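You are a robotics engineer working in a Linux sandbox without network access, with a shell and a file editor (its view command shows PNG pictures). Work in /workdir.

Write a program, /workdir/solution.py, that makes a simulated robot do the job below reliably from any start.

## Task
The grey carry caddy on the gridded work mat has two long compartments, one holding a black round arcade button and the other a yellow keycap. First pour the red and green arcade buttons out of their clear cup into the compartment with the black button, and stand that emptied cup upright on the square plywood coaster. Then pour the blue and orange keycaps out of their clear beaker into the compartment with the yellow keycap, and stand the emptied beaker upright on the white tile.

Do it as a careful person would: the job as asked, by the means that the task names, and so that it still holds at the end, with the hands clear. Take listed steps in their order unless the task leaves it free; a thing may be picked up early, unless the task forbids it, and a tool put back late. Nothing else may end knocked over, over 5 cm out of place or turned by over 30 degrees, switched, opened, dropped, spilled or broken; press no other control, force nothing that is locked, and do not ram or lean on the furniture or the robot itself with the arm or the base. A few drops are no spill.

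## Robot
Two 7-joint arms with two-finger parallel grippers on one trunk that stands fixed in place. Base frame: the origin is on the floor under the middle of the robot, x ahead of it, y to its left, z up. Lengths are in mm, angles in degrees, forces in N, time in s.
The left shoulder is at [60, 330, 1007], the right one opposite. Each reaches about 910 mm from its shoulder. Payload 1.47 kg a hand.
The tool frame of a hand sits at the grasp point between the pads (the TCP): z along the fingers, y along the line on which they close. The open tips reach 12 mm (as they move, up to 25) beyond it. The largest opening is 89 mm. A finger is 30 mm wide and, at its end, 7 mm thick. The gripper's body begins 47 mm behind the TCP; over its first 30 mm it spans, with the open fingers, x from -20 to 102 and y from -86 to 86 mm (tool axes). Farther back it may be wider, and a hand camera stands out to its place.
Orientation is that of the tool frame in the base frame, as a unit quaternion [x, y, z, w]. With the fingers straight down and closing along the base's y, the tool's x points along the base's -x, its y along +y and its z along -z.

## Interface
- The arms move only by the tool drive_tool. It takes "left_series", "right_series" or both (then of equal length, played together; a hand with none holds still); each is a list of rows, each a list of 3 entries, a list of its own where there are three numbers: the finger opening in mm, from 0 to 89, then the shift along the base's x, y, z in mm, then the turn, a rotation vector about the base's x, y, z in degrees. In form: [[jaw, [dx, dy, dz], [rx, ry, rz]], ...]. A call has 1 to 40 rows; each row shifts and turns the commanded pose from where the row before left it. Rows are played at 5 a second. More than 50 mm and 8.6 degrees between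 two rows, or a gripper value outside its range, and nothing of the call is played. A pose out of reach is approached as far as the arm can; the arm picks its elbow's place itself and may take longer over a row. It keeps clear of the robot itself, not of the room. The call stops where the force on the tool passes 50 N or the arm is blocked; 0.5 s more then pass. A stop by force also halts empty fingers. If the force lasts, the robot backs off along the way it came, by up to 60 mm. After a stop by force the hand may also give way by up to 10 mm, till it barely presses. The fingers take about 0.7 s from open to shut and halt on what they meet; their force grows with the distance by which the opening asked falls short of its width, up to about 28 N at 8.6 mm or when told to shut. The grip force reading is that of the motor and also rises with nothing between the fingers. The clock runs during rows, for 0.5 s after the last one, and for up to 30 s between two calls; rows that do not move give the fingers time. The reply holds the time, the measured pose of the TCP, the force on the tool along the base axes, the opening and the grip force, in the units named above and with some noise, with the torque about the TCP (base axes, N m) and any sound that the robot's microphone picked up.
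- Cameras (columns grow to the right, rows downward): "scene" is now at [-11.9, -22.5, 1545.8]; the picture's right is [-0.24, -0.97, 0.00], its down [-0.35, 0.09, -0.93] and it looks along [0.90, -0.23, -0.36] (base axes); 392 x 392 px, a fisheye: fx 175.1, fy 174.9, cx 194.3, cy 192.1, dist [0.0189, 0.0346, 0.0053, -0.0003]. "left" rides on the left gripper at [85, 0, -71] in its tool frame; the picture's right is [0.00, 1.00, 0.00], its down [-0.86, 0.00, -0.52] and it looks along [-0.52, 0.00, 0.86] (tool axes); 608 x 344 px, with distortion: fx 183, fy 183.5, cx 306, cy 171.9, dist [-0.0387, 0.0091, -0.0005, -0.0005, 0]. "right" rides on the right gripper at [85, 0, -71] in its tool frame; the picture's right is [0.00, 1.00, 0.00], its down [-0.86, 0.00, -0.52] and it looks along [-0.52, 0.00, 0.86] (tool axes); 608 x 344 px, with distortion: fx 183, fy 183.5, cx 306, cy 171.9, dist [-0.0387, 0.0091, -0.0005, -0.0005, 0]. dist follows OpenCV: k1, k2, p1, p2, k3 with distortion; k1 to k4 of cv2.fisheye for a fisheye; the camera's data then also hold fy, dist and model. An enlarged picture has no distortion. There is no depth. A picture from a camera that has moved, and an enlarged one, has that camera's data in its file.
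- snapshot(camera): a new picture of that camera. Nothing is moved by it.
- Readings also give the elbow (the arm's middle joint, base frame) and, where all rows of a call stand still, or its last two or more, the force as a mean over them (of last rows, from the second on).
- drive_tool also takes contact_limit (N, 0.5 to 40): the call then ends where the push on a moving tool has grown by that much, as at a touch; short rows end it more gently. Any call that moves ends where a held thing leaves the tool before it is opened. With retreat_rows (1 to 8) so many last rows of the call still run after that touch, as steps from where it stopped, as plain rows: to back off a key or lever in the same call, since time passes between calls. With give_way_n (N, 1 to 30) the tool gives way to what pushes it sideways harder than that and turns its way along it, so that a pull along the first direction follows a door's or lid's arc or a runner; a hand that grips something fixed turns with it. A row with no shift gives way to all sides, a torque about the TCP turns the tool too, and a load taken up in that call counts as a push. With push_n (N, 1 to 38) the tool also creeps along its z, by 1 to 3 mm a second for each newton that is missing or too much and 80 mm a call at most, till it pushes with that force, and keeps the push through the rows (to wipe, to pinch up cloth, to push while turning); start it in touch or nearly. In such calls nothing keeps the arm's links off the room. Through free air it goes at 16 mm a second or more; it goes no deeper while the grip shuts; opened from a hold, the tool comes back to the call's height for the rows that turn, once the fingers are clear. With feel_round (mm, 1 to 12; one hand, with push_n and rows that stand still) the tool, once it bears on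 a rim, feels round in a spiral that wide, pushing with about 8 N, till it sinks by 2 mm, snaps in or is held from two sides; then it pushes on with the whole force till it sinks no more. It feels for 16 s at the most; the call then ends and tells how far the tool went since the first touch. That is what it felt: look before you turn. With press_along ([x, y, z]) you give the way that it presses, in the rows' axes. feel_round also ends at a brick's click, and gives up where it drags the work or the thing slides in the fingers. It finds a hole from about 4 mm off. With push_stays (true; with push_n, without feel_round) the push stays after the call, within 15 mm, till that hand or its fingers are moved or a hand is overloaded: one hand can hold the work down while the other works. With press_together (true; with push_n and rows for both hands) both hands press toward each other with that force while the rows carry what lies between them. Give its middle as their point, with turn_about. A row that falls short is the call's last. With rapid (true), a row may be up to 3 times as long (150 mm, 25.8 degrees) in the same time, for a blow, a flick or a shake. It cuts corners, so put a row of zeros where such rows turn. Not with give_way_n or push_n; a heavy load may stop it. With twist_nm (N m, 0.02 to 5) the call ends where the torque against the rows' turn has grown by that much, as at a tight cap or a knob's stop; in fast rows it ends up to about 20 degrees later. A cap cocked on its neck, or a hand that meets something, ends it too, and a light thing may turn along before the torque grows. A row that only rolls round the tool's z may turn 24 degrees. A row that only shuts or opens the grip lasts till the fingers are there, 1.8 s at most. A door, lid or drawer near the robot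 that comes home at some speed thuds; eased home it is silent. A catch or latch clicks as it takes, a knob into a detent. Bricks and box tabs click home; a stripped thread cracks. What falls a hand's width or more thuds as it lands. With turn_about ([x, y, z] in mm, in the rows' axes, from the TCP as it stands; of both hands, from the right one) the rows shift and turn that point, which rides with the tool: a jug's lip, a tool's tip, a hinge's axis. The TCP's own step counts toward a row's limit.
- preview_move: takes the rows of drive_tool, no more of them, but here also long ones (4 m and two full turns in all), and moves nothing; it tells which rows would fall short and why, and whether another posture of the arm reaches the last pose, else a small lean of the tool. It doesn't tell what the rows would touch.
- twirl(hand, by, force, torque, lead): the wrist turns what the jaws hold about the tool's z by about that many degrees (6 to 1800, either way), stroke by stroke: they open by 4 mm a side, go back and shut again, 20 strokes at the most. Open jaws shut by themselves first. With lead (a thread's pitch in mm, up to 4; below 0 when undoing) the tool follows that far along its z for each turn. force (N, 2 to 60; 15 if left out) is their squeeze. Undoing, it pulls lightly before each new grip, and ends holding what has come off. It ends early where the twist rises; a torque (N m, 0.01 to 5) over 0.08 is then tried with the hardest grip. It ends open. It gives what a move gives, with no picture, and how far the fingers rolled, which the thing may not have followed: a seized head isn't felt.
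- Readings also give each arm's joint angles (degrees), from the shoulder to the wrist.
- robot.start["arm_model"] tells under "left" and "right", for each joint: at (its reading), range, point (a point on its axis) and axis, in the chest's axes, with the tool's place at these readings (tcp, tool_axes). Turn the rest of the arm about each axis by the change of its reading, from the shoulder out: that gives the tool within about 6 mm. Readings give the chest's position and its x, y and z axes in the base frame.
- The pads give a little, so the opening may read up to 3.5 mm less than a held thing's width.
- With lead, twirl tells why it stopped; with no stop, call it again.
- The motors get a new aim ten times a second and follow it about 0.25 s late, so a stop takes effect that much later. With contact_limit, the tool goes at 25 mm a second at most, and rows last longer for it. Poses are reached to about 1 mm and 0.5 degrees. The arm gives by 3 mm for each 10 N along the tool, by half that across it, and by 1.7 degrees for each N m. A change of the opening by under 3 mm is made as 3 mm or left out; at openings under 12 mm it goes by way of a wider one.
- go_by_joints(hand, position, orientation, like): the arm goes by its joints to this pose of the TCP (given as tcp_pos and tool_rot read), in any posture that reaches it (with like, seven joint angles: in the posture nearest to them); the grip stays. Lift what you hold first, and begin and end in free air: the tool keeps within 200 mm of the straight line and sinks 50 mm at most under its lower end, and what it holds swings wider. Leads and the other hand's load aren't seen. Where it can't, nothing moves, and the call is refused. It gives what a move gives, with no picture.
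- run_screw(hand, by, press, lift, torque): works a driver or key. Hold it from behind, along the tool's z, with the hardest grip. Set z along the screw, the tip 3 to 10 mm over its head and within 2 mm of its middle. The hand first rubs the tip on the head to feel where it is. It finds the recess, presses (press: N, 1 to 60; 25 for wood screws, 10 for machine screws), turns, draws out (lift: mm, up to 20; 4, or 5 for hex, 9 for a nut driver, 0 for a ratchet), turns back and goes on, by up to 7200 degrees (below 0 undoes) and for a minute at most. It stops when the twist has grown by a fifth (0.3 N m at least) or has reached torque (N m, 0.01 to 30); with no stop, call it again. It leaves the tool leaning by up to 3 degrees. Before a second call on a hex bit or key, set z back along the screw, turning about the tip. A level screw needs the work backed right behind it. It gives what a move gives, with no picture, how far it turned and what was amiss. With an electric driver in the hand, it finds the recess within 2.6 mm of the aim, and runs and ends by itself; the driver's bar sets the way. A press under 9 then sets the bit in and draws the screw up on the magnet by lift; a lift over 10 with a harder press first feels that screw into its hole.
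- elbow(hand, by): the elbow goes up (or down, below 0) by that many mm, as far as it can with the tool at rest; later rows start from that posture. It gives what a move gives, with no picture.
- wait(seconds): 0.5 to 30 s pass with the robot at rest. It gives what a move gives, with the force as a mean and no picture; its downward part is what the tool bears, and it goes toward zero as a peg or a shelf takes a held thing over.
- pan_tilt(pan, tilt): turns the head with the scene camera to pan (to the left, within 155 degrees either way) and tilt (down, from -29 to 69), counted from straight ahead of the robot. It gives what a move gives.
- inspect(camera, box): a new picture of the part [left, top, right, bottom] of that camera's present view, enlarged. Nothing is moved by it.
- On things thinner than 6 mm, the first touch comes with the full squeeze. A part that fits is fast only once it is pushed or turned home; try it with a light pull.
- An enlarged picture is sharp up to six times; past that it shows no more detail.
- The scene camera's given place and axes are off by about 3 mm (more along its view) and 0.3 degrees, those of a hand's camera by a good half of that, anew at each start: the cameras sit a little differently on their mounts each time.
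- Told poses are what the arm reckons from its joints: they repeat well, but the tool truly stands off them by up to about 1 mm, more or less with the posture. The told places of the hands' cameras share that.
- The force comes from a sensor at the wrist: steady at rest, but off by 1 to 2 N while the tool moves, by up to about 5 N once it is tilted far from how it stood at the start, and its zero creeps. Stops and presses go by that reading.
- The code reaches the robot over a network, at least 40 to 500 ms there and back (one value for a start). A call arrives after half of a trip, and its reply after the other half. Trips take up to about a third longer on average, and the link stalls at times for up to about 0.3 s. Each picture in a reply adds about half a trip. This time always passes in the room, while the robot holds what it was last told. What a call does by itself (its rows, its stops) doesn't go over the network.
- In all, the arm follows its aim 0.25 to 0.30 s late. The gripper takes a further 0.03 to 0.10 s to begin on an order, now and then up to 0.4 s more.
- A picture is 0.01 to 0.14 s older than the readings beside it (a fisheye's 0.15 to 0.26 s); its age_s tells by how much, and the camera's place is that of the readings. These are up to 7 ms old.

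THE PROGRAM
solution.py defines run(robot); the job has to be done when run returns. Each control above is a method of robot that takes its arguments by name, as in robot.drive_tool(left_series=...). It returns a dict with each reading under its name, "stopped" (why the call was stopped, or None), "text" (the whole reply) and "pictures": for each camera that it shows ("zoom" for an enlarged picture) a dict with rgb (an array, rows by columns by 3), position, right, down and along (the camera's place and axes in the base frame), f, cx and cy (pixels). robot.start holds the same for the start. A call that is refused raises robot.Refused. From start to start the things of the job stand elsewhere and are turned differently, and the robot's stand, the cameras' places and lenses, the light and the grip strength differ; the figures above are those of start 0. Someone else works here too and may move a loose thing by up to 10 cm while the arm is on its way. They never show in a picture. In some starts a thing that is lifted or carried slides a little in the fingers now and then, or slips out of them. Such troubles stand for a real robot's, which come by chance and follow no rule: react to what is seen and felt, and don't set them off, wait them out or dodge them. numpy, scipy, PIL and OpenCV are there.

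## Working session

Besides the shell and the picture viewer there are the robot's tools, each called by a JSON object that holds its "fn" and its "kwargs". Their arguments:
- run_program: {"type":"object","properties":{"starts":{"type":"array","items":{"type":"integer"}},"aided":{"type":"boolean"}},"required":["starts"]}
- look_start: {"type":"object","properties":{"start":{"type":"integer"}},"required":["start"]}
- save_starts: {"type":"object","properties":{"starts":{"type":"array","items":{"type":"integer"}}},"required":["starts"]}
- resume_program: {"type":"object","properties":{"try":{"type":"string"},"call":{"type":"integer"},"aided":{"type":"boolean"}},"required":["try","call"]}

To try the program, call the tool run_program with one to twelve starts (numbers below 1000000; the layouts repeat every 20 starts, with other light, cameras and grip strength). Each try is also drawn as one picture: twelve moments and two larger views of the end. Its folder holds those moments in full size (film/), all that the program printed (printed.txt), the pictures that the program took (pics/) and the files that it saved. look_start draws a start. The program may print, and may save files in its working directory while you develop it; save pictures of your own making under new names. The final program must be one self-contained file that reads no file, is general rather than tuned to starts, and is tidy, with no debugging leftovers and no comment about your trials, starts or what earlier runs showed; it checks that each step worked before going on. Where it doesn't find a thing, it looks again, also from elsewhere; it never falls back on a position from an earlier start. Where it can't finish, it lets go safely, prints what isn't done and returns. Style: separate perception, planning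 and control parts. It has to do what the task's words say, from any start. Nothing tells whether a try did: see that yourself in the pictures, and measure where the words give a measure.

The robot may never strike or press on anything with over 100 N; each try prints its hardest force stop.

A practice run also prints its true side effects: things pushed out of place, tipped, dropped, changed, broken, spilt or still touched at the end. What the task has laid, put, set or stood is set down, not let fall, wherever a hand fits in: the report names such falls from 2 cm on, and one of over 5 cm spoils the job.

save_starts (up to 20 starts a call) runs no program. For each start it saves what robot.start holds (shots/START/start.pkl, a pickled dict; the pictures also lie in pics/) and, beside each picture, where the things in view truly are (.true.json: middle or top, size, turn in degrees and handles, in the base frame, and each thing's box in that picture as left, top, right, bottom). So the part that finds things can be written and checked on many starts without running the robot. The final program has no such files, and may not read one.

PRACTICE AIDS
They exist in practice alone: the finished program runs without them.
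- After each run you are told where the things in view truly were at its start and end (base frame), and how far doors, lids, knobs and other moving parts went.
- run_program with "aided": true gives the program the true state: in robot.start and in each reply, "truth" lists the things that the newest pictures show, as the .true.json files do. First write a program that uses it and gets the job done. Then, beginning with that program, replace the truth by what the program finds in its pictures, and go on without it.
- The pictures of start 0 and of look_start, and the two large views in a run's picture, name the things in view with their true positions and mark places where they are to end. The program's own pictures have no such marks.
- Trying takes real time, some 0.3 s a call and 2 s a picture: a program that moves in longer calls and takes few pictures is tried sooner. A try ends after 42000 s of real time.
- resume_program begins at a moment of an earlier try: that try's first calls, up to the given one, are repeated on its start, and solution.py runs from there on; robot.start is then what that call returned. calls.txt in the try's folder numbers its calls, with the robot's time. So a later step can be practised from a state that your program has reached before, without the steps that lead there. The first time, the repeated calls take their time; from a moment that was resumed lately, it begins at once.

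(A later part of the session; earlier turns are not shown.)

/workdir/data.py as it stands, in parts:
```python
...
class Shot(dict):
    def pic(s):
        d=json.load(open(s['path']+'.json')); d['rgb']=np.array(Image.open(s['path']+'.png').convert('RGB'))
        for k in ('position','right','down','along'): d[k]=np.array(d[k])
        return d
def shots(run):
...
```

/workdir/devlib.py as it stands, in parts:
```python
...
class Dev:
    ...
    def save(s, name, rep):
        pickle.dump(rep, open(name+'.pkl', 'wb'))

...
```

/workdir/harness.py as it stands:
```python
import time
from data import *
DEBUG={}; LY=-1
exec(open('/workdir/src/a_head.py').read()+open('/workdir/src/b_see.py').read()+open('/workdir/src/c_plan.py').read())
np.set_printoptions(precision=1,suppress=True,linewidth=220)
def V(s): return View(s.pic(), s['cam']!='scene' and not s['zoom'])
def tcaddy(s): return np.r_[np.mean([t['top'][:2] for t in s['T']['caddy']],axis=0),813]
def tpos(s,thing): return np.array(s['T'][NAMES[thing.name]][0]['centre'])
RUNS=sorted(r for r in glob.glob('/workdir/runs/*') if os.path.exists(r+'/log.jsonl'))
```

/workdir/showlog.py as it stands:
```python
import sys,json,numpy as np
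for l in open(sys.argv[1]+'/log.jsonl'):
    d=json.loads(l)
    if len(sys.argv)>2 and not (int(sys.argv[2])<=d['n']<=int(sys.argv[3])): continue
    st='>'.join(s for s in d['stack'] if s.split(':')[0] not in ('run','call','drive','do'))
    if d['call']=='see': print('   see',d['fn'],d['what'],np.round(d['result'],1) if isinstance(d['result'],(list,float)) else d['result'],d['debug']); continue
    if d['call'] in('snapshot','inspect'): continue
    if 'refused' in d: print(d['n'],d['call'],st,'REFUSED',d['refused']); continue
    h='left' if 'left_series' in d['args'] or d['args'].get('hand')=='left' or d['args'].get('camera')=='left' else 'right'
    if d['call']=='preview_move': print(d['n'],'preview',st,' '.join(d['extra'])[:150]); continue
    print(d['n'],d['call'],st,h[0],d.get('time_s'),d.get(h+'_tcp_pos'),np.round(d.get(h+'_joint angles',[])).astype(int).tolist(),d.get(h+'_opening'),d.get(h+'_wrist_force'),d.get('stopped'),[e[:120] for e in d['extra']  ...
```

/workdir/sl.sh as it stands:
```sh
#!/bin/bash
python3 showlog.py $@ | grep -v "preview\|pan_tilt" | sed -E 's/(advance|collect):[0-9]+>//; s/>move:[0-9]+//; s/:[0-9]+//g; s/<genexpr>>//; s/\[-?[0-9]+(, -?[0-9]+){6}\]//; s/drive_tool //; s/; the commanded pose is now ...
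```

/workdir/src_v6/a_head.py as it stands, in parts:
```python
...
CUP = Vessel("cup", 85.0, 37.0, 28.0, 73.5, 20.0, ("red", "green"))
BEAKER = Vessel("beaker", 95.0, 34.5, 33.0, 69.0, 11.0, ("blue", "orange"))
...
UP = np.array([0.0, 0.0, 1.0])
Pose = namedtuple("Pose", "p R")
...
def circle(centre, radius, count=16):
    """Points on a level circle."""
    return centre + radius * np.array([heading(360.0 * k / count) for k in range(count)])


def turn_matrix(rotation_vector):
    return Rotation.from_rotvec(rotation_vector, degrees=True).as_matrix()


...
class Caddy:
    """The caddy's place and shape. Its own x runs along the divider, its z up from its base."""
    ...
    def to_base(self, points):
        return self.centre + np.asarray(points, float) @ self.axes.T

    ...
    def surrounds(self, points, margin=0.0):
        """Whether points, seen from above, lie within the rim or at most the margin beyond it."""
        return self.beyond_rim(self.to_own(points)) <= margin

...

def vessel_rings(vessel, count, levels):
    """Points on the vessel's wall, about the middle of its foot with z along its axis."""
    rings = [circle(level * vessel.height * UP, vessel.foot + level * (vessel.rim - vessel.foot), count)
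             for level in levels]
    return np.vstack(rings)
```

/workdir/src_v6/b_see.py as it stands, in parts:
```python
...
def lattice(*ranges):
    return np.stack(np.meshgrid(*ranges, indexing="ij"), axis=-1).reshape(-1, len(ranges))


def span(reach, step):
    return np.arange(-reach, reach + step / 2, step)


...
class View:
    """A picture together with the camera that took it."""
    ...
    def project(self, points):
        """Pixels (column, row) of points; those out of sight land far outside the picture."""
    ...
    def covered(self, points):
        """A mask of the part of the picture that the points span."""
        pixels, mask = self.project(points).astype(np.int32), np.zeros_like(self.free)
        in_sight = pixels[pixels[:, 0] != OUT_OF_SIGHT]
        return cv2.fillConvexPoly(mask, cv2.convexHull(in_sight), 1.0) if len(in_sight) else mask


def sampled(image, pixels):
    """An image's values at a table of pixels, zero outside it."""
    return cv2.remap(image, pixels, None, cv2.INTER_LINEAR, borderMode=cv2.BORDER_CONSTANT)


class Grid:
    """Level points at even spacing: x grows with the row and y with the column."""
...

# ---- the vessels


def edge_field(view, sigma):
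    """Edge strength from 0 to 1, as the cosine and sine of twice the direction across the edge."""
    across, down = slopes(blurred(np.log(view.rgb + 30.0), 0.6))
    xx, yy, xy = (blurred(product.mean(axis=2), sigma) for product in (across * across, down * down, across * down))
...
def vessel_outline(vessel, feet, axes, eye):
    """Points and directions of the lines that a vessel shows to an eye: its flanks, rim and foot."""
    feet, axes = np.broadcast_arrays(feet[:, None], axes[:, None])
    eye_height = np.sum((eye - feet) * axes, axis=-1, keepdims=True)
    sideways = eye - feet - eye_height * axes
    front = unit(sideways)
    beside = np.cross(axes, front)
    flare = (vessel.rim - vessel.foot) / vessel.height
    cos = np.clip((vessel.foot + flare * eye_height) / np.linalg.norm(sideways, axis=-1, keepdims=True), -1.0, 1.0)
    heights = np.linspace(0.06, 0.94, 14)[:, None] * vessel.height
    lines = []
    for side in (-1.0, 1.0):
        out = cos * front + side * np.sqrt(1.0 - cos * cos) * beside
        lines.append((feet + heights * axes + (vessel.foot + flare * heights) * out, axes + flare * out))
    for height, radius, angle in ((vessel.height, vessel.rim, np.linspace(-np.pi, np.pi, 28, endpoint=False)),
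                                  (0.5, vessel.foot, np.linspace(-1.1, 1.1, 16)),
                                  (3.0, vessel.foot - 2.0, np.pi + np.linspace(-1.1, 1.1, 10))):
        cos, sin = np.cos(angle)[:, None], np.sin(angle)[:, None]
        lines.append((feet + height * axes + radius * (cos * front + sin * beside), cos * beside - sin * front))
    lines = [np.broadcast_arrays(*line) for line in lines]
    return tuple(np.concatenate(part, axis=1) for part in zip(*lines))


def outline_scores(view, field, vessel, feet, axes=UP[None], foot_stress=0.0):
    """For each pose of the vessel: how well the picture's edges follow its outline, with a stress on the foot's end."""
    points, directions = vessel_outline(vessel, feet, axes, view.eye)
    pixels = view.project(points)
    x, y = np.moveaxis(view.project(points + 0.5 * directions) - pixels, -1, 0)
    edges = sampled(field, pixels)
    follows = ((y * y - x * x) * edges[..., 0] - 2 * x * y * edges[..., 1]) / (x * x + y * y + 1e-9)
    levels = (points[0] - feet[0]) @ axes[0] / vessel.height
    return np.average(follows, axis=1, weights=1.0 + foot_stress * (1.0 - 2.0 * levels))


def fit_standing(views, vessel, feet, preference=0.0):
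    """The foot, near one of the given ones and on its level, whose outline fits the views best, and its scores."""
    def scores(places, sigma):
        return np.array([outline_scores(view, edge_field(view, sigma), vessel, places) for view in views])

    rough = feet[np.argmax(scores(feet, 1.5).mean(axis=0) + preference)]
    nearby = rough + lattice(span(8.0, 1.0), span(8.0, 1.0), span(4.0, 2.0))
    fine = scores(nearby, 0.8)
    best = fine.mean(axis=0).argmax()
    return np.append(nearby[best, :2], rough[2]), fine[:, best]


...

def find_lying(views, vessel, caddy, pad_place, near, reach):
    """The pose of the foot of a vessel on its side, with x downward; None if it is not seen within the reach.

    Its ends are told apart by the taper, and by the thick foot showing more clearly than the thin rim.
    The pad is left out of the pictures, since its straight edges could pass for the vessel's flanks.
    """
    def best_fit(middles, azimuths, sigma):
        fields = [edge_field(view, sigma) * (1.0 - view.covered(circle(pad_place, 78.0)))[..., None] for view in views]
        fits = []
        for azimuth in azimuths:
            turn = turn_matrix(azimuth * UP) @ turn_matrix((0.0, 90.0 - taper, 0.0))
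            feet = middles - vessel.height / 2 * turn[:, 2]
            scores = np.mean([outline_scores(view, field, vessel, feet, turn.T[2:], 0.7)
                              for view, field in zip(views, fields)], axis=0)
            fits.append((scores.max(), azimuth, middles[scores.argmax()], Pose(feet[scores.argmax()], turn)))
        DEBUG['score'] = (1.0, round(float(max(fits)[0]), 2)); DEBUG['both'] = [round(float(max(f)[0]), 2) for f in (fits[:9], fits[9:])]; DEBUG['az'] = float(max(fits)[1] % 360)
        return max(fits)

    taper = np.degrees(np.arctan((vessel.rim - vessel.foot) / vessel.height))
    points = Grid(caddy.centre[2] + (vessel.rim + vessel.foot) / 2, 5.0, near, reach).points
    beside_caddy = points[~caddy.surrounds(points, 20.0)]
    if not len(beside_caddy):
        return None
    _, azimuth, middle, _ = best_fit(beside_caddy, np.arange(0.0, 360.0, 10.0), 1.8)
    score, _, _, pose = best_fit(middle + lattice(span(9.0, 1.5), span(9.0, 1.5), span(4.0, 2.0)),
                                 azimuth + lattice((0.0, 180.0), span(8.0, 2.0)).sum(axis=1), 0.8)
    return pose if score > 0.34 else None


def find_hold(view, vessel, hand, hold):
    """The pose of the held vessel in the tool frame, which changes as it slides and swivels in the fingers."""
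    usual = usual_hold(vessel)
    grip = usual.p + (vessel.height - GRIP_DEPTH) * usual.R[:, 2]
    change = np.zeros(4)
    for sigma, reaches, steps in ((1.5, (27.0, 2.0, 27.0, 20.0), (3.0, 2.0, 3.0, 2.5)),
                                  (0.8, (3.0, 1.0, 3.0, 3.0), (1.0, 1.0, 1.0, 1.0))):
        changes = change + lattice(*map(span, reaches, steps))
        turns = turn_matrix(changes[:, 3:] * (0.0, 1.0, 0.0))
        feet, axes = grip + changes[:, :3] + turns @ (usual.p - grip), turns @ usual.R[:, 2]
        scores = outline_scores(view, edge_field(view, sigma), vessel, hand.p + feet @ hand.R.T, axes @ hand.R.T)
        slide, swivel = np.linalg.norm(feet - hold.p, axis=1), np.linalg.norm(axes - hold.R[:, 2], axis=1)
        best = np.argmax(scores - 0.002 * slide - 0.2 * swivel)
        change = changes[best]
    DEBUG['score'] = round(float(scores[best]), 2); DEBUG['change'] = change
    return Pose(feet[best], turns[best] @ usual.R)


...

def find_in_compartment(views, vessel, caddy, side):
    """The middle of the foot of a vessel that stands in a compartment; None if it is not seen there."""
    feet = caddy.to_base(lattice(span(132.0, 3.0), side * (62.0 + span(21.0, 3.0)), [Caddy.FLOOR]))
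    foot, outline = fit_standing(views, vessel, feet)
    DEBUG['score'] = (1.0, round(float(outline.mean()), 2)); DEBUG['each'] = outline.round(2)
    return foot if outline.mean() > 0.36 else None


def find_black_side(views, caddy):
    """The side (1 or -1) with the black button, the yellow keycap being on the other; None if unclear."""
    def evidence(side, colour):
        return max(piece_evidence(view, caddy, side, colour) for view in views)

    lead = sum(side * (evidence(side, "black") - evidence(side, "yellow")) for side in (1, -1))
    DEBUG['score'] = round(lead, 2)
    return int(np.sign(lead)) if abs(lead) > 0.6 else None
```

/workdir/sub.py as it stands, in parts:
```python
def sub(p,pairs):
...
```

```bash
cd /workdir && python3 - <<'E'
from sub import sub
sub('a_head.py', [('''def vessel_rings(''', '''def lying_frame(vessel, azimuth, pitch=0.0):
    """The axes of a vessel on its side: x downward and z toward its mouth, which the pitch raises off the ground."""
    taper = np.degrees(np.arctan((vessel.rim - vessel.foot) / vessel.height))
    return turn_matrix(azimuth * UP) @ turn_matrix((0.0, 90.0 - taper - pitch, 0.0))


def vessel_rings(''')])
sub('b_see.py', [(('def find_lying(', 'def find_hold('), '''def fit_lying(views, vessel, ground, most_pitch, ignored):
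    """The pose of the foot of a vessel on its side that fits the views best, and its score.

    Its middle lies over about one of the ground points, and edges where the ignored points show don't count.
    Its ends are told apart by the taper, and by the thick foot showing more clearly than the thin rim.
    """
    def best_fit(places, attitudes, sigma):
        fields = [edge_field(view, sigma) * (1.0 - view.covered(ignored))[..., None] for view in views]
        fits = []
        for azimuth, pitch in attitudes:
            frame = lying_frame(vessel, azimuth, pitch)
            rise = (vessel.rim + vessel.foot + vessel.height * np.sin(np.radians(abs(pitch)))) / 2
            feet = places + rise * UP - vessel.height / 2 * frame[:, 2]
            scores = np.mean([outline_scores(view, field, vessel, feet, frame.T[2:], 0.7)
                              for view, field in zip(views, fields)], axis=0)
            fits.append((scores.max(), azimuth, pitch, places[scores.argmax()], Pose(feet[scores.argmax()], frame)))
        DEBUG['score'] = (1.0, round(float(max(fits)[0]), 2)); DEBUG['both'] = [round(float(max(f)[0]), 2) for f in (fits[:len(fits) // 2], fits[len(fits) // 2:])]; DEBUG['az'] = float(max(fits)[1] % 360), float(max(fits)[2])
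        return max(fits)

    _, azimuth, pitch, place, _ = best_fit(ground, lattice(np.arange(0.0, 360.0, 10.0), span(most_pitch, 16.0)), 1.8)
    nearby = lattice(span(8.0, 2.0), span(most_pitch / 2, 4.0))
    attitudes = np.vstack([nearby + (azimuth, pitch), nearby + (azimuth + 180.0, -pitch)])
    score, *_, pose = best_fit(place + lattice(span(9.0, 1.5), span(9.0, 1.5), span(4.0, 2.0)), attitudes, 0.8)
    return pose, score


def find_lying(views, vessel, caddy, pad_place, near, reach):
    """The pose of the foot of a vessel that lies on the bench; None if it is not seen within the reach.

    The pad is left out of the pictures, since its straight edges could pass for the vessel's flanks.
    """
    points = Grid(caddy.centre[2], 5.0, near, reach).points
    beside_caddy = points[~caddy.surrounds(points, 20.0)]
    if not len(beside_caddy):
        return None
    pose, score = fit_lying(views, vessel, beside_caddy, 0.0, circle(pad_place, 78.0))
    return pose if score > 0.34 else None


'''),
(('def find_in_compartment(', 'def find_black_side('), '''def find_in_compartment(views, vessel, caddy, side):
    """The pose of the foot of a vessel that stands or lies in a compartment; None if it is not seen there."""
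    def floor(step):
        return caddy.to_base(lattice(span(132.0, step), side * (62.0 + span(21.0, step)), [Caddy.FLOOR]))

    foot, outline = fit_standing(views, vessel, floor(3.0))
    lying, score = fit_lying(views, vessel, floor(6.0), 16.0, np.empty((0, 3)))
    DEBUG['standing'] = outline.round(2)
    if max(outline.mean(), score) < 0.36:
        return None
    return lying if score > outline.mean() else Pose(foot, np.eye(3))


''')])
E
cat > /tmp/t7.py <<'E'
import sys; sys.path.insert(0,'/workdir')
from harness import *
from PIL import Image, ImageDraw
def load(f):
    d=json.load(open(f+'.json')); d['rgb']=np.asarray(Image.open(f+'.png').convert('RGB')); return d
def test(cases,out='/workdir/view/a.png'):
    W=Image.new('RGB',(608*2,344*len(cases)))
    for k,(run,nums,vessel,c,side,true) in enumerate(cases):
        pics=[load(f'/workdir/runs/{run}/pics/{n:03d}_zoom') for n in nums]; views=[View(p) for p in pics]
        t=time.time(); DEBUG.clear(); pose=find_in_compartment(views,vessel,Caddy((*c,811),0),side)
        mid=None if pose is None else pose.p+vessel.height/2*pose.R[:,2]
        print(run,mid,true,DEBUG,round(time.time()-t,1))
        for j,(p,v) in enumerate(zip(pics[:2],views)):
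            im=Image.fromarray(p['rgb']); d=ImageDraw.Draw(im)
            if pose is not None:
                for x,y in v.project(vessel_outline(vessel,pose.p[None],pose.R.T[2:],v.eye)[0])[0]: d.ellipse((x-1,y-1,x+1,y+1),fill=(255,0,0))
            W.paste(im,(608*j,344*k))
    W.save(out)
if __name__=='__main__':
    print(sorted(glob.glob('/workdir/runs/038_start4/pics/*zoom.png'))[-6:])
    test([('041_start14',(66,75),CUP,(704,-184),-1,(636,-263,850)),('040_start130',(150,158),CUP,(702,-67),-1,(603,-149,862)),('039_start123',(87,87),CUP,(700,50),-1,None)])
E
python3 /tmp/t7.py
```

```text
['/workdir/runs/038_start4/pics/141_zoom.png', '/workdir/runs/038_start4/pics/146_zoom.png', '/workdir/runs/038_start4/pics/152_zoom.png', '/workdir/runs/038_start4/pics/157_zoom.png', '/workdir/runs/038_start4/pics/165_zoom.png', '/workdir/runs/038_start4/pics/173_zoom.png']
041_start14 [ 636.5 -262.5  850.5] (636, -263, 850) {'score': (1.0, 0.47), 'both': [0.47, 0.42], 'az': (174.0, -4.0), 'standing': array([0.2, 0.2])} 8.0
040_start130 [ 684.  -132.   860.3] (603, -149, 862) {'score': (1.0, 0.45), 'both': [0.45, 0.25], 'az': (88.0, -12.0), 'standing': array([0.2, 0.2])} 8.3
039_start123 [769.  -15.  852.3] None {'score': (1.0, 0.53), 'both': [0.53, 0.28], 'az': (88.0, -12.0), 'standing': array([0.3, 0.3])} 8.1
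```

View /workdir/view/a.png

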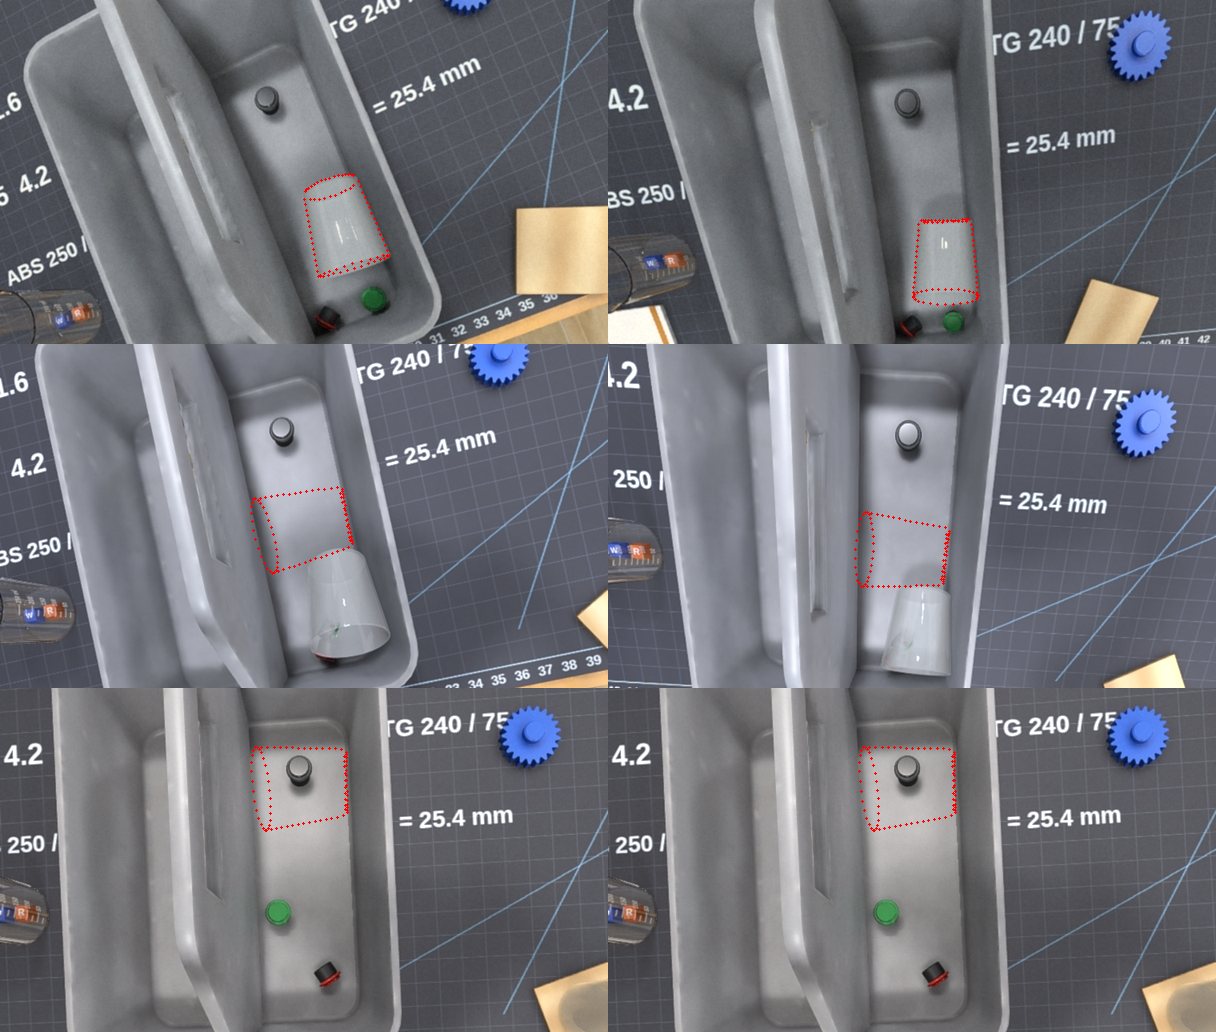

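```bash
cd /workdir && python3 - <<'E'
from sub import sub
sub('b_see.py', [
(('def outline_scores(', 'def fit_standing('), '''def outline_support(view, field, vessel, feet, axes):
    """For each pose of the vessel and each point of its outline: how well the picture's edge there follows it."""
    points, directions = vessel_outline(vessel, feet, axes, view.eye)
    pixels = view.project(points)
    x, y = np.moveaxis(view.project(points + 0.5 * directions) - pixels, -1, 0)
    edges = sampled(field, pixels)
    return ((y * y - x * x) * edges[..., 0] - 2 * x * y * edges[..., 1]) / (x * x + y * y + 1e-9)


def outline_scores(view, field, vessel, feet, axes=UP[None]):
    return outline_support(view, field, vessel, feet, axes).mean(axis=1)


def lying_scores(views, fields, vessel, feet, axis):
    """Scores for a vessel on its side. Those of its parts are multiplied, so that no mere line passes for it."""
    support = np.mean([outline_support(view, field, vessel, feet, axis[None])
                       for view, field in zip(views, fields)], axis=0)
    parts = np.split(support, np.cumsum([FLANK_POINTS, FLANK_POINTS, RIM_POINTS]), axis=1)
    DEBUG['parts'] = np.array([part.mean(axis=1) for part in parts]).T
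    return np.prod([np.maximum(part.mean(axis=1), 0.02) ** weight for part, weight in zip(parts, PART_WEIGHTS)], axis=0)


'''),
('''# ---- the vessels

''', '''# ---- the vessels

FLANK_POINTS, RIM_POINTS = 14, 28
PART_WEIGHTS = (0.2, 0.2, 0.15, 0.45)   # of the flanks, the thin rim and the thick foot, which shows most clearly

'''),
('np.linspace(0.06, 0.94, 14)', 'np.linspace(0.06, 0.94, FLANK_POINTS)'),
('np.linspace(-np.pi, np.pi, 28, endpoint=False)', 'np.arange(RIM_POINTS) * 2 * np.pi / RIM_POINTS'),
('''            scores = np.mean([outline_scores(view, field, vessel, feet, frame.T[2:], 0.7)
                              for view, field in zip(views, fields)], axis=0)
''', '''            scores = lying_scores(views, fields, vessel, feet, frame[:, 2])
'''),
('''    return pose, score
''', '''    DEBUG['parts'] = [lying_scores(views, [edge_field(view, 0.8) for view in views], vessel, pose.p[None], pose.R[:, 2]), DEBUG['parts']][1].round(2).tolist()
    return pose, score
'''),
])
E
sed -i "s/('039_start123',(87,87),CUP,(700,50),-1,None)\])/('039_start123',(87,87),CUP,(700,50),-1,None),('038_start4',(165,173),CUP,(702,72),-1,'upright')])/" /tmp/t7.py; python3 /tmp/t7.py; grep -l '"find_lying"' runs/*/log.jsonl | tr '\n' ' '; cat data.py | head -40
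```

```text
['/workdir/runs/038_start4/pics/141_zoom.png', '/workdir/runs/038_start4/pics/146_zoom.png', '/workdir/runs/038_start4/pics/152_zoom.png', '/workdir/runs/038_start4/pics/157_zoom.png', '/workdir/runs/038_start4/pics/165_zoom.png', '/workdir/runs/038_start4/pics/173_zoom.png']
041_start14 [ 636.5 -262.5  850.5] (636, -263, 850) {'parts': [[0.7300000190734863, 0.4000000059604645, 0.23999999463558197, 0.46000000834465027]], 'score': (1.0, 0.45), 'both': [0.45, 0.32], 'az': (174.0, -4.0), 'standing': array([0.2, 0.2], dtype=float32)} 8.3
040_start130 [ 604.5 -150.   866. ] (603, -149, 862) {'parts': [[0.6899999976158142, 0.41999998688697815, 0.4699999988079071, 0.3700000047683716]], 'score': (1.0, 0.45), 'both': [0.45, 0.27], 'az': (176.0, 20.0), 'standing': array([0.2, 0.2], dtype=float32)} 8.5
039_start123 None None {'parts': [[0.10000000149011612, 0.6200000047683716, 0.5099999904632568, 0.33000001311302185]], 'score': (1.0, 0.32), 'both': [0.32, 0.29], 'az': (98.0, -4.0), 'standing': array([0.3, 0.3], dtype=float32)} 7.8
038_start4 [696.   -4.  857.5] upright {'parts': [[0.10999999940395355, 0.30000001192092896, 0.3400000035762787, 0.4300000071525574]], 'score': (1.0, 0.3), 'both': [0.3, 0.24], 'az': (92.0, 0.0), 'standing': array([0.6, 0.2], dtype=float32)} 8.5
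runs/018_start1/log.jsonl runs/018_start4/log.jsonl runs/018_start8/log.jsonl runs/022_start0/log.jsonl runs/022_start10/log.jsonl runs/022_start13/log.jsonl runs/022_start2/log.jsonl runs/022_start5/log.jsonl runs/022_start7/log.jsonl runs/023_start0/log.jsonl runs/023_start1/log.jsonl runs/023_start15/log.jsonl runs/023_start4/log.jsonl runs/023_start9/log.jsonl runs/026_start102/log.jsonl runs/031_start2/log.jsonl runs/031_start21/log.jsonl runs/032_start2/log.jsonl runs/033_start1/log.jsonl runs/033_start14/log.jsonl runs/033_start3/log.jsonl runs/033_start4/log.jsonl runs/033_start6/log.jsonl runs/033_start9/log.jsonl runs/037_start94/log.jsonl runs/038_start4/log.jsonl import json,glob,os,numpy as np
from PIL import Image
from scipy.spatial.transform import Rotation as Rot
NAMES = {'cup':'empty measuring cup','beaker':'lab beaker','coaster':'plywood coaster','tile':'transfer tile'}
class Shot(dict):
    def pic(s):
        d=json.load(open(s['path']+'.json')); d['rgb']=np.array(Image.open(s['path']+'.png').convert('RGB'))
        for k in ('position','right','down','along'): d[k]=np.array(d[k])
        return d
def shots(run):
    files=sorted(f[:-4] for f in glob.glob(run+'/pics/*.png') if not os.path.basename(f).startswith('000') and os.path.exists(f[:-4]+'.json'))
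    out=[]; state={}; T={}
    for l in open(run+'/log.jsonl'):
        d=json.loads(l); state.update({k:v for k,v in d.items() if k.startswith(('left_','right_','time'))})
        fresh={}
        for t in d.get('truth') or []: fresh.setdefault(t['name'],[]).append(t)
        for k,v in fresh.items():
            if k!='caddy' or len(v)==2: T[k]=v
        for c in d.get('cams',[]):
            if len(out)>=len(files): break
            st=[s.split(':')[0] for s in d['stack']]
            out.append(Shot(path=files[len(out)],n=d['n'],cam=d['args']['camera'],zoom=c=='zoom',stack=st,lines=d['stack'],state=dict(state),T=dict(T),fresh=fresh,run=run))
    return out
def tool(s,h=None):
    h=h or s['cam']; return np.array(s['state'][h+'_tcp_pos']),Rot.from_quat(s['state'][h+'_tool_rot']).as_matrix()
```

```bash
cd /workdir && cat > /tmp/t8.py <<'E'
import sys; sys.path.insert(0,'/workdir')
from harness import *
from multiprocessing import Pool
def cases(run):
    S={s['n']:s for s in shots(run) if s['zoom']}; views=[]; caddy=None; pads={}; out=[]; prev=None
    for l in open(run+'/log.jsonl'):
        d=json.loads(l); st=[s.split(':')[0] for s in d['stack']]
        if d['call']=='inspect' and 'close_views' in st and d['n'] in S: views.append(S[d['n']])
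        if d['call']=='go_by_joints': views=[]
        if d['call']=='see':
            if d['fn']=='find_caddy' and d['result']: caddy=d['result']
            if d['fn']=='find_pad' and d['result']: pads[d['what'][0]]=d['result']
            if d['fn']=='find_lying' and views and caddy:
                out.append((run,list(views),d['what'][0],caddy,pads.get('coaster' if d['what'][0]=='cup' else 'tile',[0,0,0]),d['result'],d['debug']))
                if d['result'] is None: views=[]
    return out
def one(c):
    run,views,name,caddy,pad,res,dbg=c; vessel=CUP if name=='cup' else BEAKER
    p=views[0].pic(); near=p['position']+p['along']*(846-p['position'][2])/p['along'][2]; reach=170
    if len(views)>4 and res: near,reach=np.array(res),60
    pose=find_lying([V(s) for s in views],vessel,Caddy(caddy[:3],caddy[3]),np.array(pad),near,reach)
    return f"{run[14:]} {name} n={len(views)} old {dbg.get('score',[0,0])[1]} {dbg.get('both')} az {dbg.get('az')} | new {DEBUG['both']} az {DEBUG['az'][0]} " + ('' if res is None and pose is None else 'LOST' if pose is None else 'NEW '+str(pose.p) if res is None else f'd={np.linalg.norm(pose.p-res):.1f}')
if __name__=='__main__':
    cv2.setNumThreads(1)
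    C=[c for r in RUNS if r>='/workdir/runs/022' and os.path.exists(r+'/pics') for c in cases(r)]
    pos=[c for c in C if c[5]]; neg=[c for c in C if not c[5]]
    print(len(pos),len(neg),os.cpu_count(),flush=True)
    with Pool(4) as P:
        for s in P.imap(one,pos[:44]+neg): print(s,flush=True)
E
OMP_NUM_THREADS=1 timeout 560 python3 /tmp/t8.py 2>&1 | cut -c1-130
```

```text
22 23 2
026_start102 cup n=4 old 0.48 [0.48, 0.24] az 288.0 | new [0.45, 0.21] az 288.0 d=0.4
026_start102 cup n=8 old 0.48 [0.48, 0.21] az 288.0 | new [0.43, 0.18] az 288.0 d=0.5
026_start102 cup n=4 old 0.46 [0.46, 0.2] az 288.0 | new [0.38, 0.16] az 288.0 d=0.4
026_start102 cup n=8 old 0.47 [0.47, 0.19] az 288.0 | new [0.38, 0.15] az 288.0 d=0.5
026_start102 cup n=4 old 0.48 [0.48, 0.25] az 286.0 | new [0.47, 0.21] az 286.0 d=0.8
026_start102 cup n=8 old 0.5 [0.5, 0.22] az 286.0 | new [0.48, 0.18] az 284.0 d=0.6
031_start2 beaker n=4 old 0.53 [0.53, 0.43] az 10.0 | new [0.5, 0.42] az 10.0 d=3.1
031_start2 beaker n=8 old 0.52 [0.52, 0.43] az 10.0 | new [0.5, 0.42] az 10.0 d=0.3
031_start21 cup n=4 old 0.35 [0.35, 0.22] az 10.0 | new [0.34, 0.16] az 10.0 LOST
031_start21 cup n=8 old 0.34 [0.34, 0.21] az 12.0 | new [0.33, 0.15] az 12.0 LOST
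031_start21 cup n=4 old 0.36 [0.36, 0.14] az 200.0 | new [0.28, 0.12] az 200.0 LOST
031_start21 cup n=8 old 0.36 [0.36, 0.18] az 200.0 | new [0.3, 0.11] az 200.0 LOST
031_start21 cup n=4 old 0.35 [0.35, 0.18] az 208.0 | new [0.17, 0.09] az 158.0 LOST
031_start21 cup n=4 old 0.37 [0.37, 0.05] az 208.0 | new [0.25, 0.13] az 204.0 LOST
031_start21 cup n=8 old 0.35 [0.35, 0.14] az 208.0 | new [0.22, 0.12] az 208.0 LOST
032_start2 beaker n=4 old 0.54 [0.54, 0.39] az 10.0 | new [0.49, 0.38] az 10.0 d=2.7
032_start2 beaker n=8 old 0.52 [0.52, 0.39] az 10.0 | new [0.48, 0.38] az 10.0 d=0.3
032_start2 beaker n=4 old 0.55 [0.55, 0.39] az 10.0 | new [0.51, 0.38] az 10.0 d=2.1
032_start2 beaker n=8 old 0.52 [0.52, 0.39] az 10.0 | new [0.48, 0.38] az 10.0 d=2.0
032_start2 beaker n=4 old 0.56 [0.56, 0.39] az 10.0 | new [0.5, 0.38] az 10.0 d=2.1
032_start2 beaker n=8 old 0.53 [0.53, 0.39] az 10.0 | new [0.49, 0.38] az 10.0 d=0.3
033_start4 cup n=4 old 0.35 [0.35, 0.1] az 272.0 | new [0.21, 0.08] az 270.0 LOST
031_start21 cup n=8 old 0.34 [0.34, 0.15] az 208.0 | new [0.2, 0.11] az 204.0 
031_start21 cup n=4 old 0.34 [0.34, 0.14] az 206.0 | new [0.18, 0.07] az 212.0 
033_start1 beaker n=4 old 0.22 [0.22, 0.09] az 90.0 | new [0.15, 0.13] az 158.0 
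033_start1 beaker n=4 old 0.18 [0.18, 0.09] az 180.0 | new [0.13, 0.1] az 88.0 
033_start1 beaker n=4 old 0.29 [0.29, 0.08] az 182.0 | new [0.19, 0.08] az 358.0 
033_start14 cup n=4 old 0.19 [0.19, 0.13] az 270.0 | new [0.15, 0.11] az 264.0 
033_start14 cup n=4 old 0.25 [0.25, 0.06] az 58.0 | new [0.15, 0.08] az 160.0 
033_start14 cup n=4 old 0.29 [0.29, 0.02] az 0.0 | new [0.15, 0.07] az 358.0 
033_start3 cup n=4 old 0.22 [0.22, 0.1] az 274.0 | new [0.13, 0.11] az 282.0 
033_start3 cup n=4 old 0.26 [0.26, 0.07] az 60.0 | new [0.12, 0.06] az 130.0 
033_start3 cup n=4 old 0.31 [0.31, 0.14] az 4.0 | new [0.2, 0.08] az 2.0 
033_start4 cup n=4 old 0.25 [0.25, 0.1] az 268.0 | new [0.15, 0.07] az 268.0 
033_start4 cup n=4 old 0.3 [0.3, 0.07] az 60.0 | new [0.15, 0.1] az 2.0 
033_start4 cup n=7 old 0.26 [0.26, 0.06] az 272.0 | new [0.15, 0.06] az 272.0 
033_start6 cup n=4 old 0.21 [0.21, 0.11] az 274.0 | new [0.15, 0.1] az 8.0 
033_start6 cup n=4 old 0.23 [0.23, 0.07] az 58.0 | new [0.14, 0.08] az 160.0 
033_start6 cup n=4 old 0.28 [0.28, 0.04] az 2.0 | new [0.17, 0.06] az 358.0 
033_start9 cup n=2 old 0.3 [0.3, 0.17] az 274.0 | new [0.2, 0.14] az 266.0 
033_start9 cup n=4 old 0.25 [0.25, 0.07] az 56.0 | new [0.12, 0.06] az 172.0 
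033_start9 cup n=4 old 0.28 [0.28, 0.1] az 4.0 | new [0.15, 0.07] az 348.0 
037_start94 cup n=4 old 0.27 [0.27, 0.07] az 0.0 | new [0.22, 0.1] az 274.0 
037_start94 cup n=4 old 0.24 [0.24, 0.05] az 58.0 | new [0.17, 0.08] az 112.0 
037_start94 cup n=4 old 0.3 [0.3, 0.01] az 0.0 | new [0.15, 0.06] az 2.0 
```

```bash
cd /workdir && cat runs/031_start21/printed.txt; ./sl.sh runs/031_start21 | grep "see find_lying\|see find_standing\|grip>" | cut -c1-140; python3 - <<'E'
import sys; sys.path.insert(0,'/tmp'); sys.path.insert(0,'/workdir')
from t8 import *
from PIL import Image, ImageDraw
C=cases('/workdir/runs/031_start21'); C=[c for c in C if len(c[1])==4][:4]
W=Image.new('RGB',(400*4,227*len(C)))
for k,c in enumerate(C):
    for j,s in enumerate(c[1]):
        im=Image.fromarray(s.pic()['rgb']); d=ImageDraw.Draw(im); v=V(s)
        if c[5]:
            for x,y in v.project(vessel_outline(CUP,np.array([c[5]]),lying_frame(CUP,c[6]['az']).T[2:],v.eye)[0])[0][::2]: d.ellipse((x-1,y-1,x+1,y+1),fill=(255,0,0))
        W.paste(im.resize((400,227),Image.LANCZOS),(400*j,227*k))
W.save('/workdir/view/a.png')
E
```

```text
Trying again, because the cup is no longer between the fingers.
Trying again, because the cup has slid too far in the fingers.
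Trying again, because the cup is no longer between the fingers.
Trying again, because the cup is no longer between the fingers.
18 pick_up>grip>set_jaw r 51.3 [609.9, -335.2, 875.7]  73.2 [0.8, -0.7, 0.8]
   see find_standing ['cup'] None {'score': [1.0, 0.2], 'each': [0.27, 0.23, 0.31, 0.0]}
   see find_lying ['cup'] [ 621.9 -384.7  839. ] {'score': [1.0, 0.35], 'both': [0.35, 0.22], 'az': 10.0}
   see find_lying ['cup'] [ 619.2 -386.2  841. ] {'score': [1.0, 0.34], 'both': [0.34, 0.21], 'az': 12.0}
85 pick_up>retrieve>stand_up>grip>set_jaw r 204.9 [677.5, -373.6, 852.6]  73.5 [-0.1, -0.5, 0.5]
   see find_standing ['cup'] [ 608. -335.  811.] {'score': [1.0, 0.48], 'each': [0.48]}
   see find_standing ['cup'] [ 608. -335.  811.] {'score': [1.0, 0.41], 'each': [0.41]}
   see find_standing ['cup'] [ 609. -335.  811.] {'score': [1.0, 0.38], 'each': [0.38]}
103 pick_up>grip>set_jaw r 244.1 [604.9, -337.9, 875.6]  73.5 [0.9, -0.9, 0.5]
   see find_standing ['cup'] None {'score': [1.0, 0.22], 'each': [0.24, 0.47, 0.07, 0.11]}
   see find_lying ['cup'] [ 584.1 -341.4  843. ] {'score': [1.0, 0.36], 'both': [0.36, 0.14], 'az': 200.0}
   see find_lying ['cup'] [ 584.1 -341.4  843. ] {'score': [1.0, 0.36], 'both': [0.36, 0.18], 'az': 200.0}
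154 pick_up>retrieve>stand_up>grip>set_jaw r 356.6 [525.2, -363.0, 855.0]  74.0 [0.3, -0.7, -0.1]
   see find_standing ['cup'] None {'score': [1.0, 0.16], 'each': [0.19, 0.25, 0.07, 0.14]}
   see find_lying ['cup'] [ 576.1 -349.1  841. ] {'score': [1.0, 0.35], 'both': [0.35, 0.18], 'az': 208.0}
   see find_lying ['cup'] None {'score': [1.0, 0.34], 'both': [0.34, 0.15], 'az': 208.0}
   see find_standing ['cup'] None {'score': [1.0, 0.21], 'each': [0.19, 0.48, 0.07, 0.1]}
   see find_lying ['cup'] None {'score': [1.0, 0.34], 'both': [0.34, 0.14], 'az': 206.0}
   see find_standing ['cup'] None {'score': [1.0, 0.21], 'each': [0.13, 0.31, 0.28, 0.13]}
   see find_lying ['cup'] [ 576.8 -348.2  841. ] {'score': [1.0, 0.37], 'both': [0.37, 0.05], 'az': 208.0}
   see find_lying ['cup'] [ 576.8 -348.2  841. ] {'score': [1.0, 0.35], 'both': [0.35, 0.14], 'az': 208.0}
250 pick_up>retrieve>stand_up>grip>set_jaw r 574.9 [520.8, -376.6, 853.7]  73.2 [-0.4, -0.2, 1.6]
   see find_standing ['cup'] [ 609. -330.  811.] {'score': [1.0, 0.45], 'each': [0.45]}
   see find_standing ['cup'] [ 608. -331.  811.] {'score': [1.0, 0.37], 'each': [0.37]}
   see find_standing ['cup'] [ 609. -330.  811.] {'score': [1.0, 0.36], 'each': [0.36]}
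268 pick_up>grip>set_jaw r 614.8 [605.1, -333.5, 876.1]  73.5 [0.6, -0.5, -0.1]
   see find_standing ['cup'] [ 578.5 -445.5  816. ] {'score': [1.0, 0.36], 'each': [0.36]}
294 pick_up>grip>set_jaw l 657.9 [626.0, 216.4, 885.6]  69.5 [0.9, 0.4, 0.6]
   see find_standing ['beaker'] [525. 351. 818.] {'score': [1.0, 0.52], 'each': [0.52]}
   see find_standing ['cup'] [ 575.5 -445.   816. ] {'score': [1.0, 0.46], 'each': [0.46]}
```

View /workdir/view/a.png

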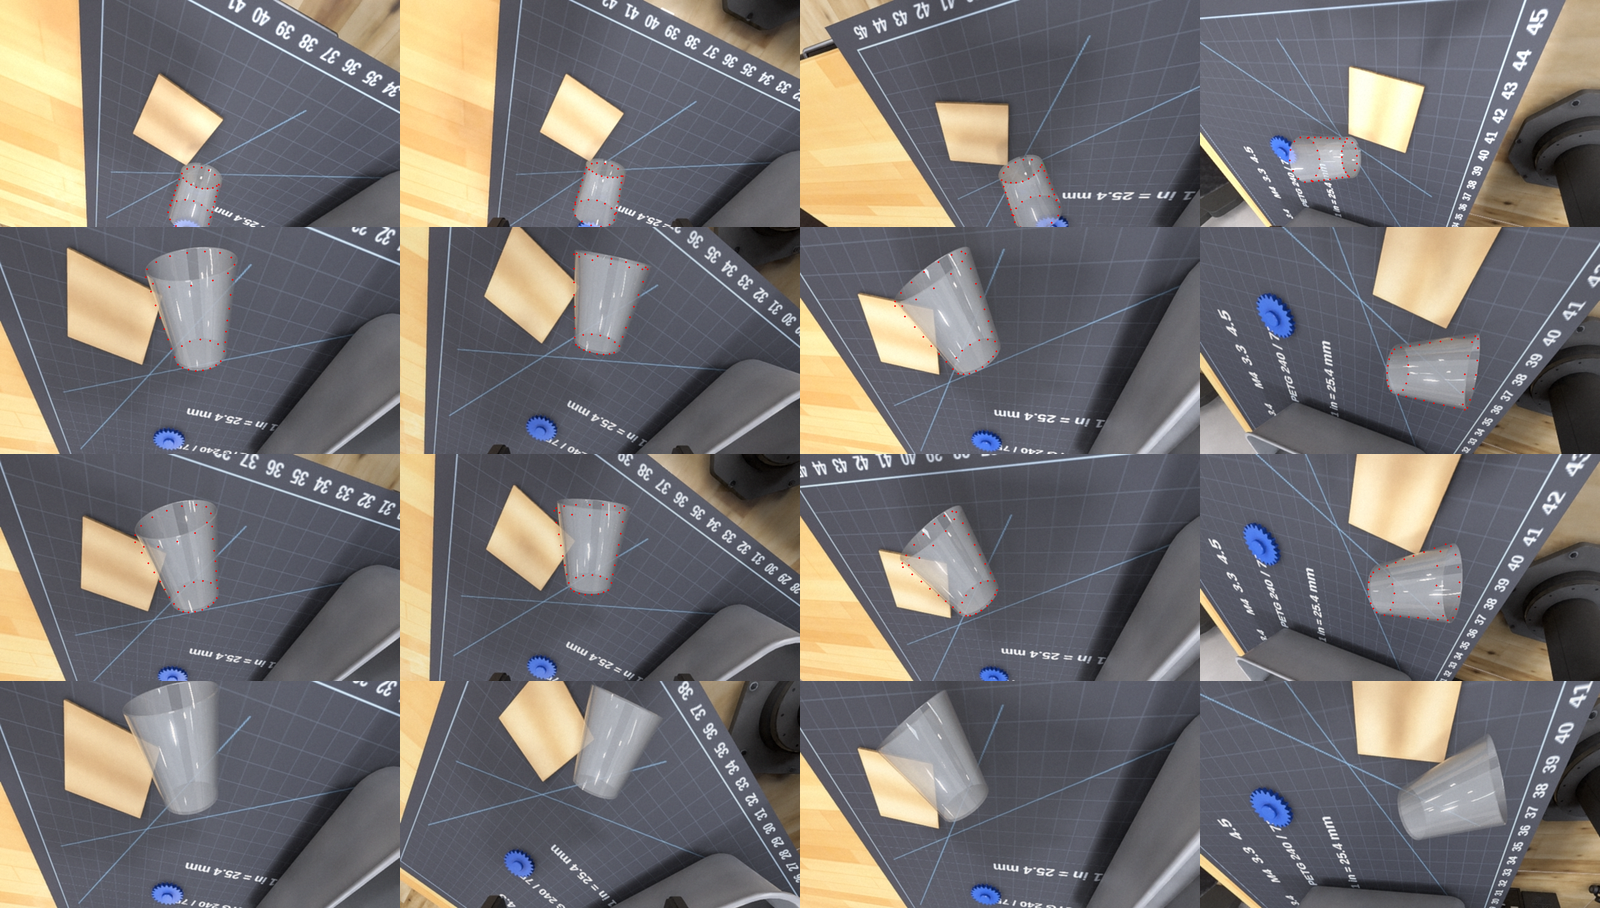

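```bash
cd /workdir && python3 - <<'E'
from sub import sub
sub('b_see.py', [
('def fit_lying(views, vessel, ground, most_pitch, ignored):','def fit_lying(views, vessel, ground, most_pitch=0.0):'),
('''    """The pose of the foot of a vessel on its side that fits the views best, and its score.

    Its middle lies over about one of the ground points, and edges where the ignored points show don't count.
    Its ends are told apart by the taper, and by the thick foot showing more clearly than the thin rim.
    """''','''    """The pose of the foot of a vessel on its side, over one of the ground points, that fits best, and its score.

    Its ends are told apart by the taper, and by the thick foot showing more clearly than the thin rim.
    """'''),
('''        fields = [edge_field(view, sigma) * (1.0 - view.covered(ignored))[..., None] for view in views]
        fits = []
''','''        fields, fits = [edge_field(view, sigma) for view in views], []
'''),
('''def find_lying(views, vessel, caddy, pad_place, near, reach):
    """The pose of the foot of a vessel that lies on the bench; None if it is not seen within the reach.

    The pad is left out of the pictures, since its straight edges could pass for the vessel's flanks.
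    """''','''def find_lying(views, vessel, caddy, near, reach):
    """The pose of the foot of a vessel that lies on the bench; None if it is not seen within the reach."""'''),
('''beside_caddy, 0.0, circle(pad_place, 78.0))
    return pose if score > 0.34''','''beside_caddy)
    return pose if score > 0.29'''),
('floor(6.0), 16.0, np.empty((0, 3)))','floor(6.0), most_pitch=16.0)'),
])
E
sed -i 's/,np.array(pad),near,reach/,near,reach/; s/pos\[:44\]+neg/[c for c in pos+neg if len(c[1])<8 and "032_" not in c[0]]/' /tmp/t8.py; OMP_NUM_THREADS=1 timeout 560 python3 /tmp/t8.py 2>&1 | sed -E 's/ old ([0-9.]+) .*az ([0-9.]+) \|/ old \1 az \2 |/' | cut -c1-110
```

```text
22 23 2
026_start102 cup n=4 old 0.48 az 288.0 | new [0.56, 0.24] az 288.0 d=1.7
026_start102 cup n=4 old 0.46 az 288.0 | new [0.58, 0.21] az 288.0 d=1.1
026_start102 cup n=4 old 0.48 az 286.0 | new [0.52, 0.24] az 284.0 d=0.5
031_start2 beaker n=4 old 0.53 az 10.0 | new [0.5, 0.42] az 10.0 d=3.1
031_start21 cup n=4 old 0.35 az 10.0 | new [0.34, 0.15] az 10.0 d=3.2
031_start21 cup n=4 old 0.36 az 200.0 | new [0.4, 0.19] az 198.0 d=1.4
031_start21 cup n=4 old 0.35 az 208.0 | new [0.41, 0.17] az 204.0 d=4.5
031_start21 cup n=4 old 0.37 az 208.0 | new [0.43, 0.21] az 204.0 d=5.5
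033_start4 cup n=4 old 0.35 az 272.0 | new [0.28, 0.19] az 68.0 LOST
031_start21 cup n=4 old 0.34 az 206.0 | new [0.39, 0.13] az 204.0 NEW [ 574.  -352.8  843. ]
033_start1 beaker n=4 old 0.22 az 90.0 | new [0.15, 0.13] az 158.0 
033_start1 beaker n=4 old 0.18 az 180.0 | new [0.13, 0.1] az 88.0 
033_start1 beaker n=4 old 0.29 az 182.0 | new [0.26, 0.27] az 48.0 
033_start14 cup n=4 old 0.19 az 270.0 | new [0.15, 0.11] az 264.0 
033_start14 cup n=4 old 0.25 az 58.0 | new [0.15, 0.08] az 160.0 
033_start14 cup n=4 old 0.29 az 0.0 | new [0.22, 0.21] az 250.0 
033_start3 cup n=4 old 0.22 az 274.0 | new [0.13, 0.11] az 282.0 
033_start3 cup n=4 old 0.26 az 60.0 | new [0.12, 0.06] az 130.0 
033_start3 cup n=4 old 0.31 az 4.0 | new [0.23, 0.16] az 288.0 
033_start4 cup n=4 old 0.25 az 268.0 | new [0.15, 0.07] az 268.0 
033_start4 cup n=4 old 0.3 az 60.0 | new [0.15, 0.1] az 2.0 
033_start4 cup n=7 old 0.26 az 272.0 | new [0.2, 0.14] az 66.0 
033_start6 cup n=4 old 0.21 az 274.0 | new [0.15, 0.1] az 8.0 
033_start6 cup n=4 old 0.23 az 58.0 | new [0.14, 0.08] az 160.0 
033_start6 cup n=4 old 0.28 az 2.0 | new [0.22, 0.17] az 106.0 
033_start9 cup n=2 old 0.3 az 274.0 | new [0.2, 0.14] az 266.0 
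033_start9 cup n=4 old 0.25 az 56.0 | new [0.14, 0.08] az 342.0 
033_start9 cup n=4 old 0.28 az 4.0 | new [0.18, 0.16] az 246.0 
037_start94 cup n=4 old 0.27 az 0.0 | new [0.22, 0.1] az 274.0 
037_start94 cup n=4 old 0.24 az 58.0 | new [0.14, 0.08] az 60.0 
037_start94 cup n=4 old 0.3 az 0.0 | new [0.21, 0.21] az 74.0 
```

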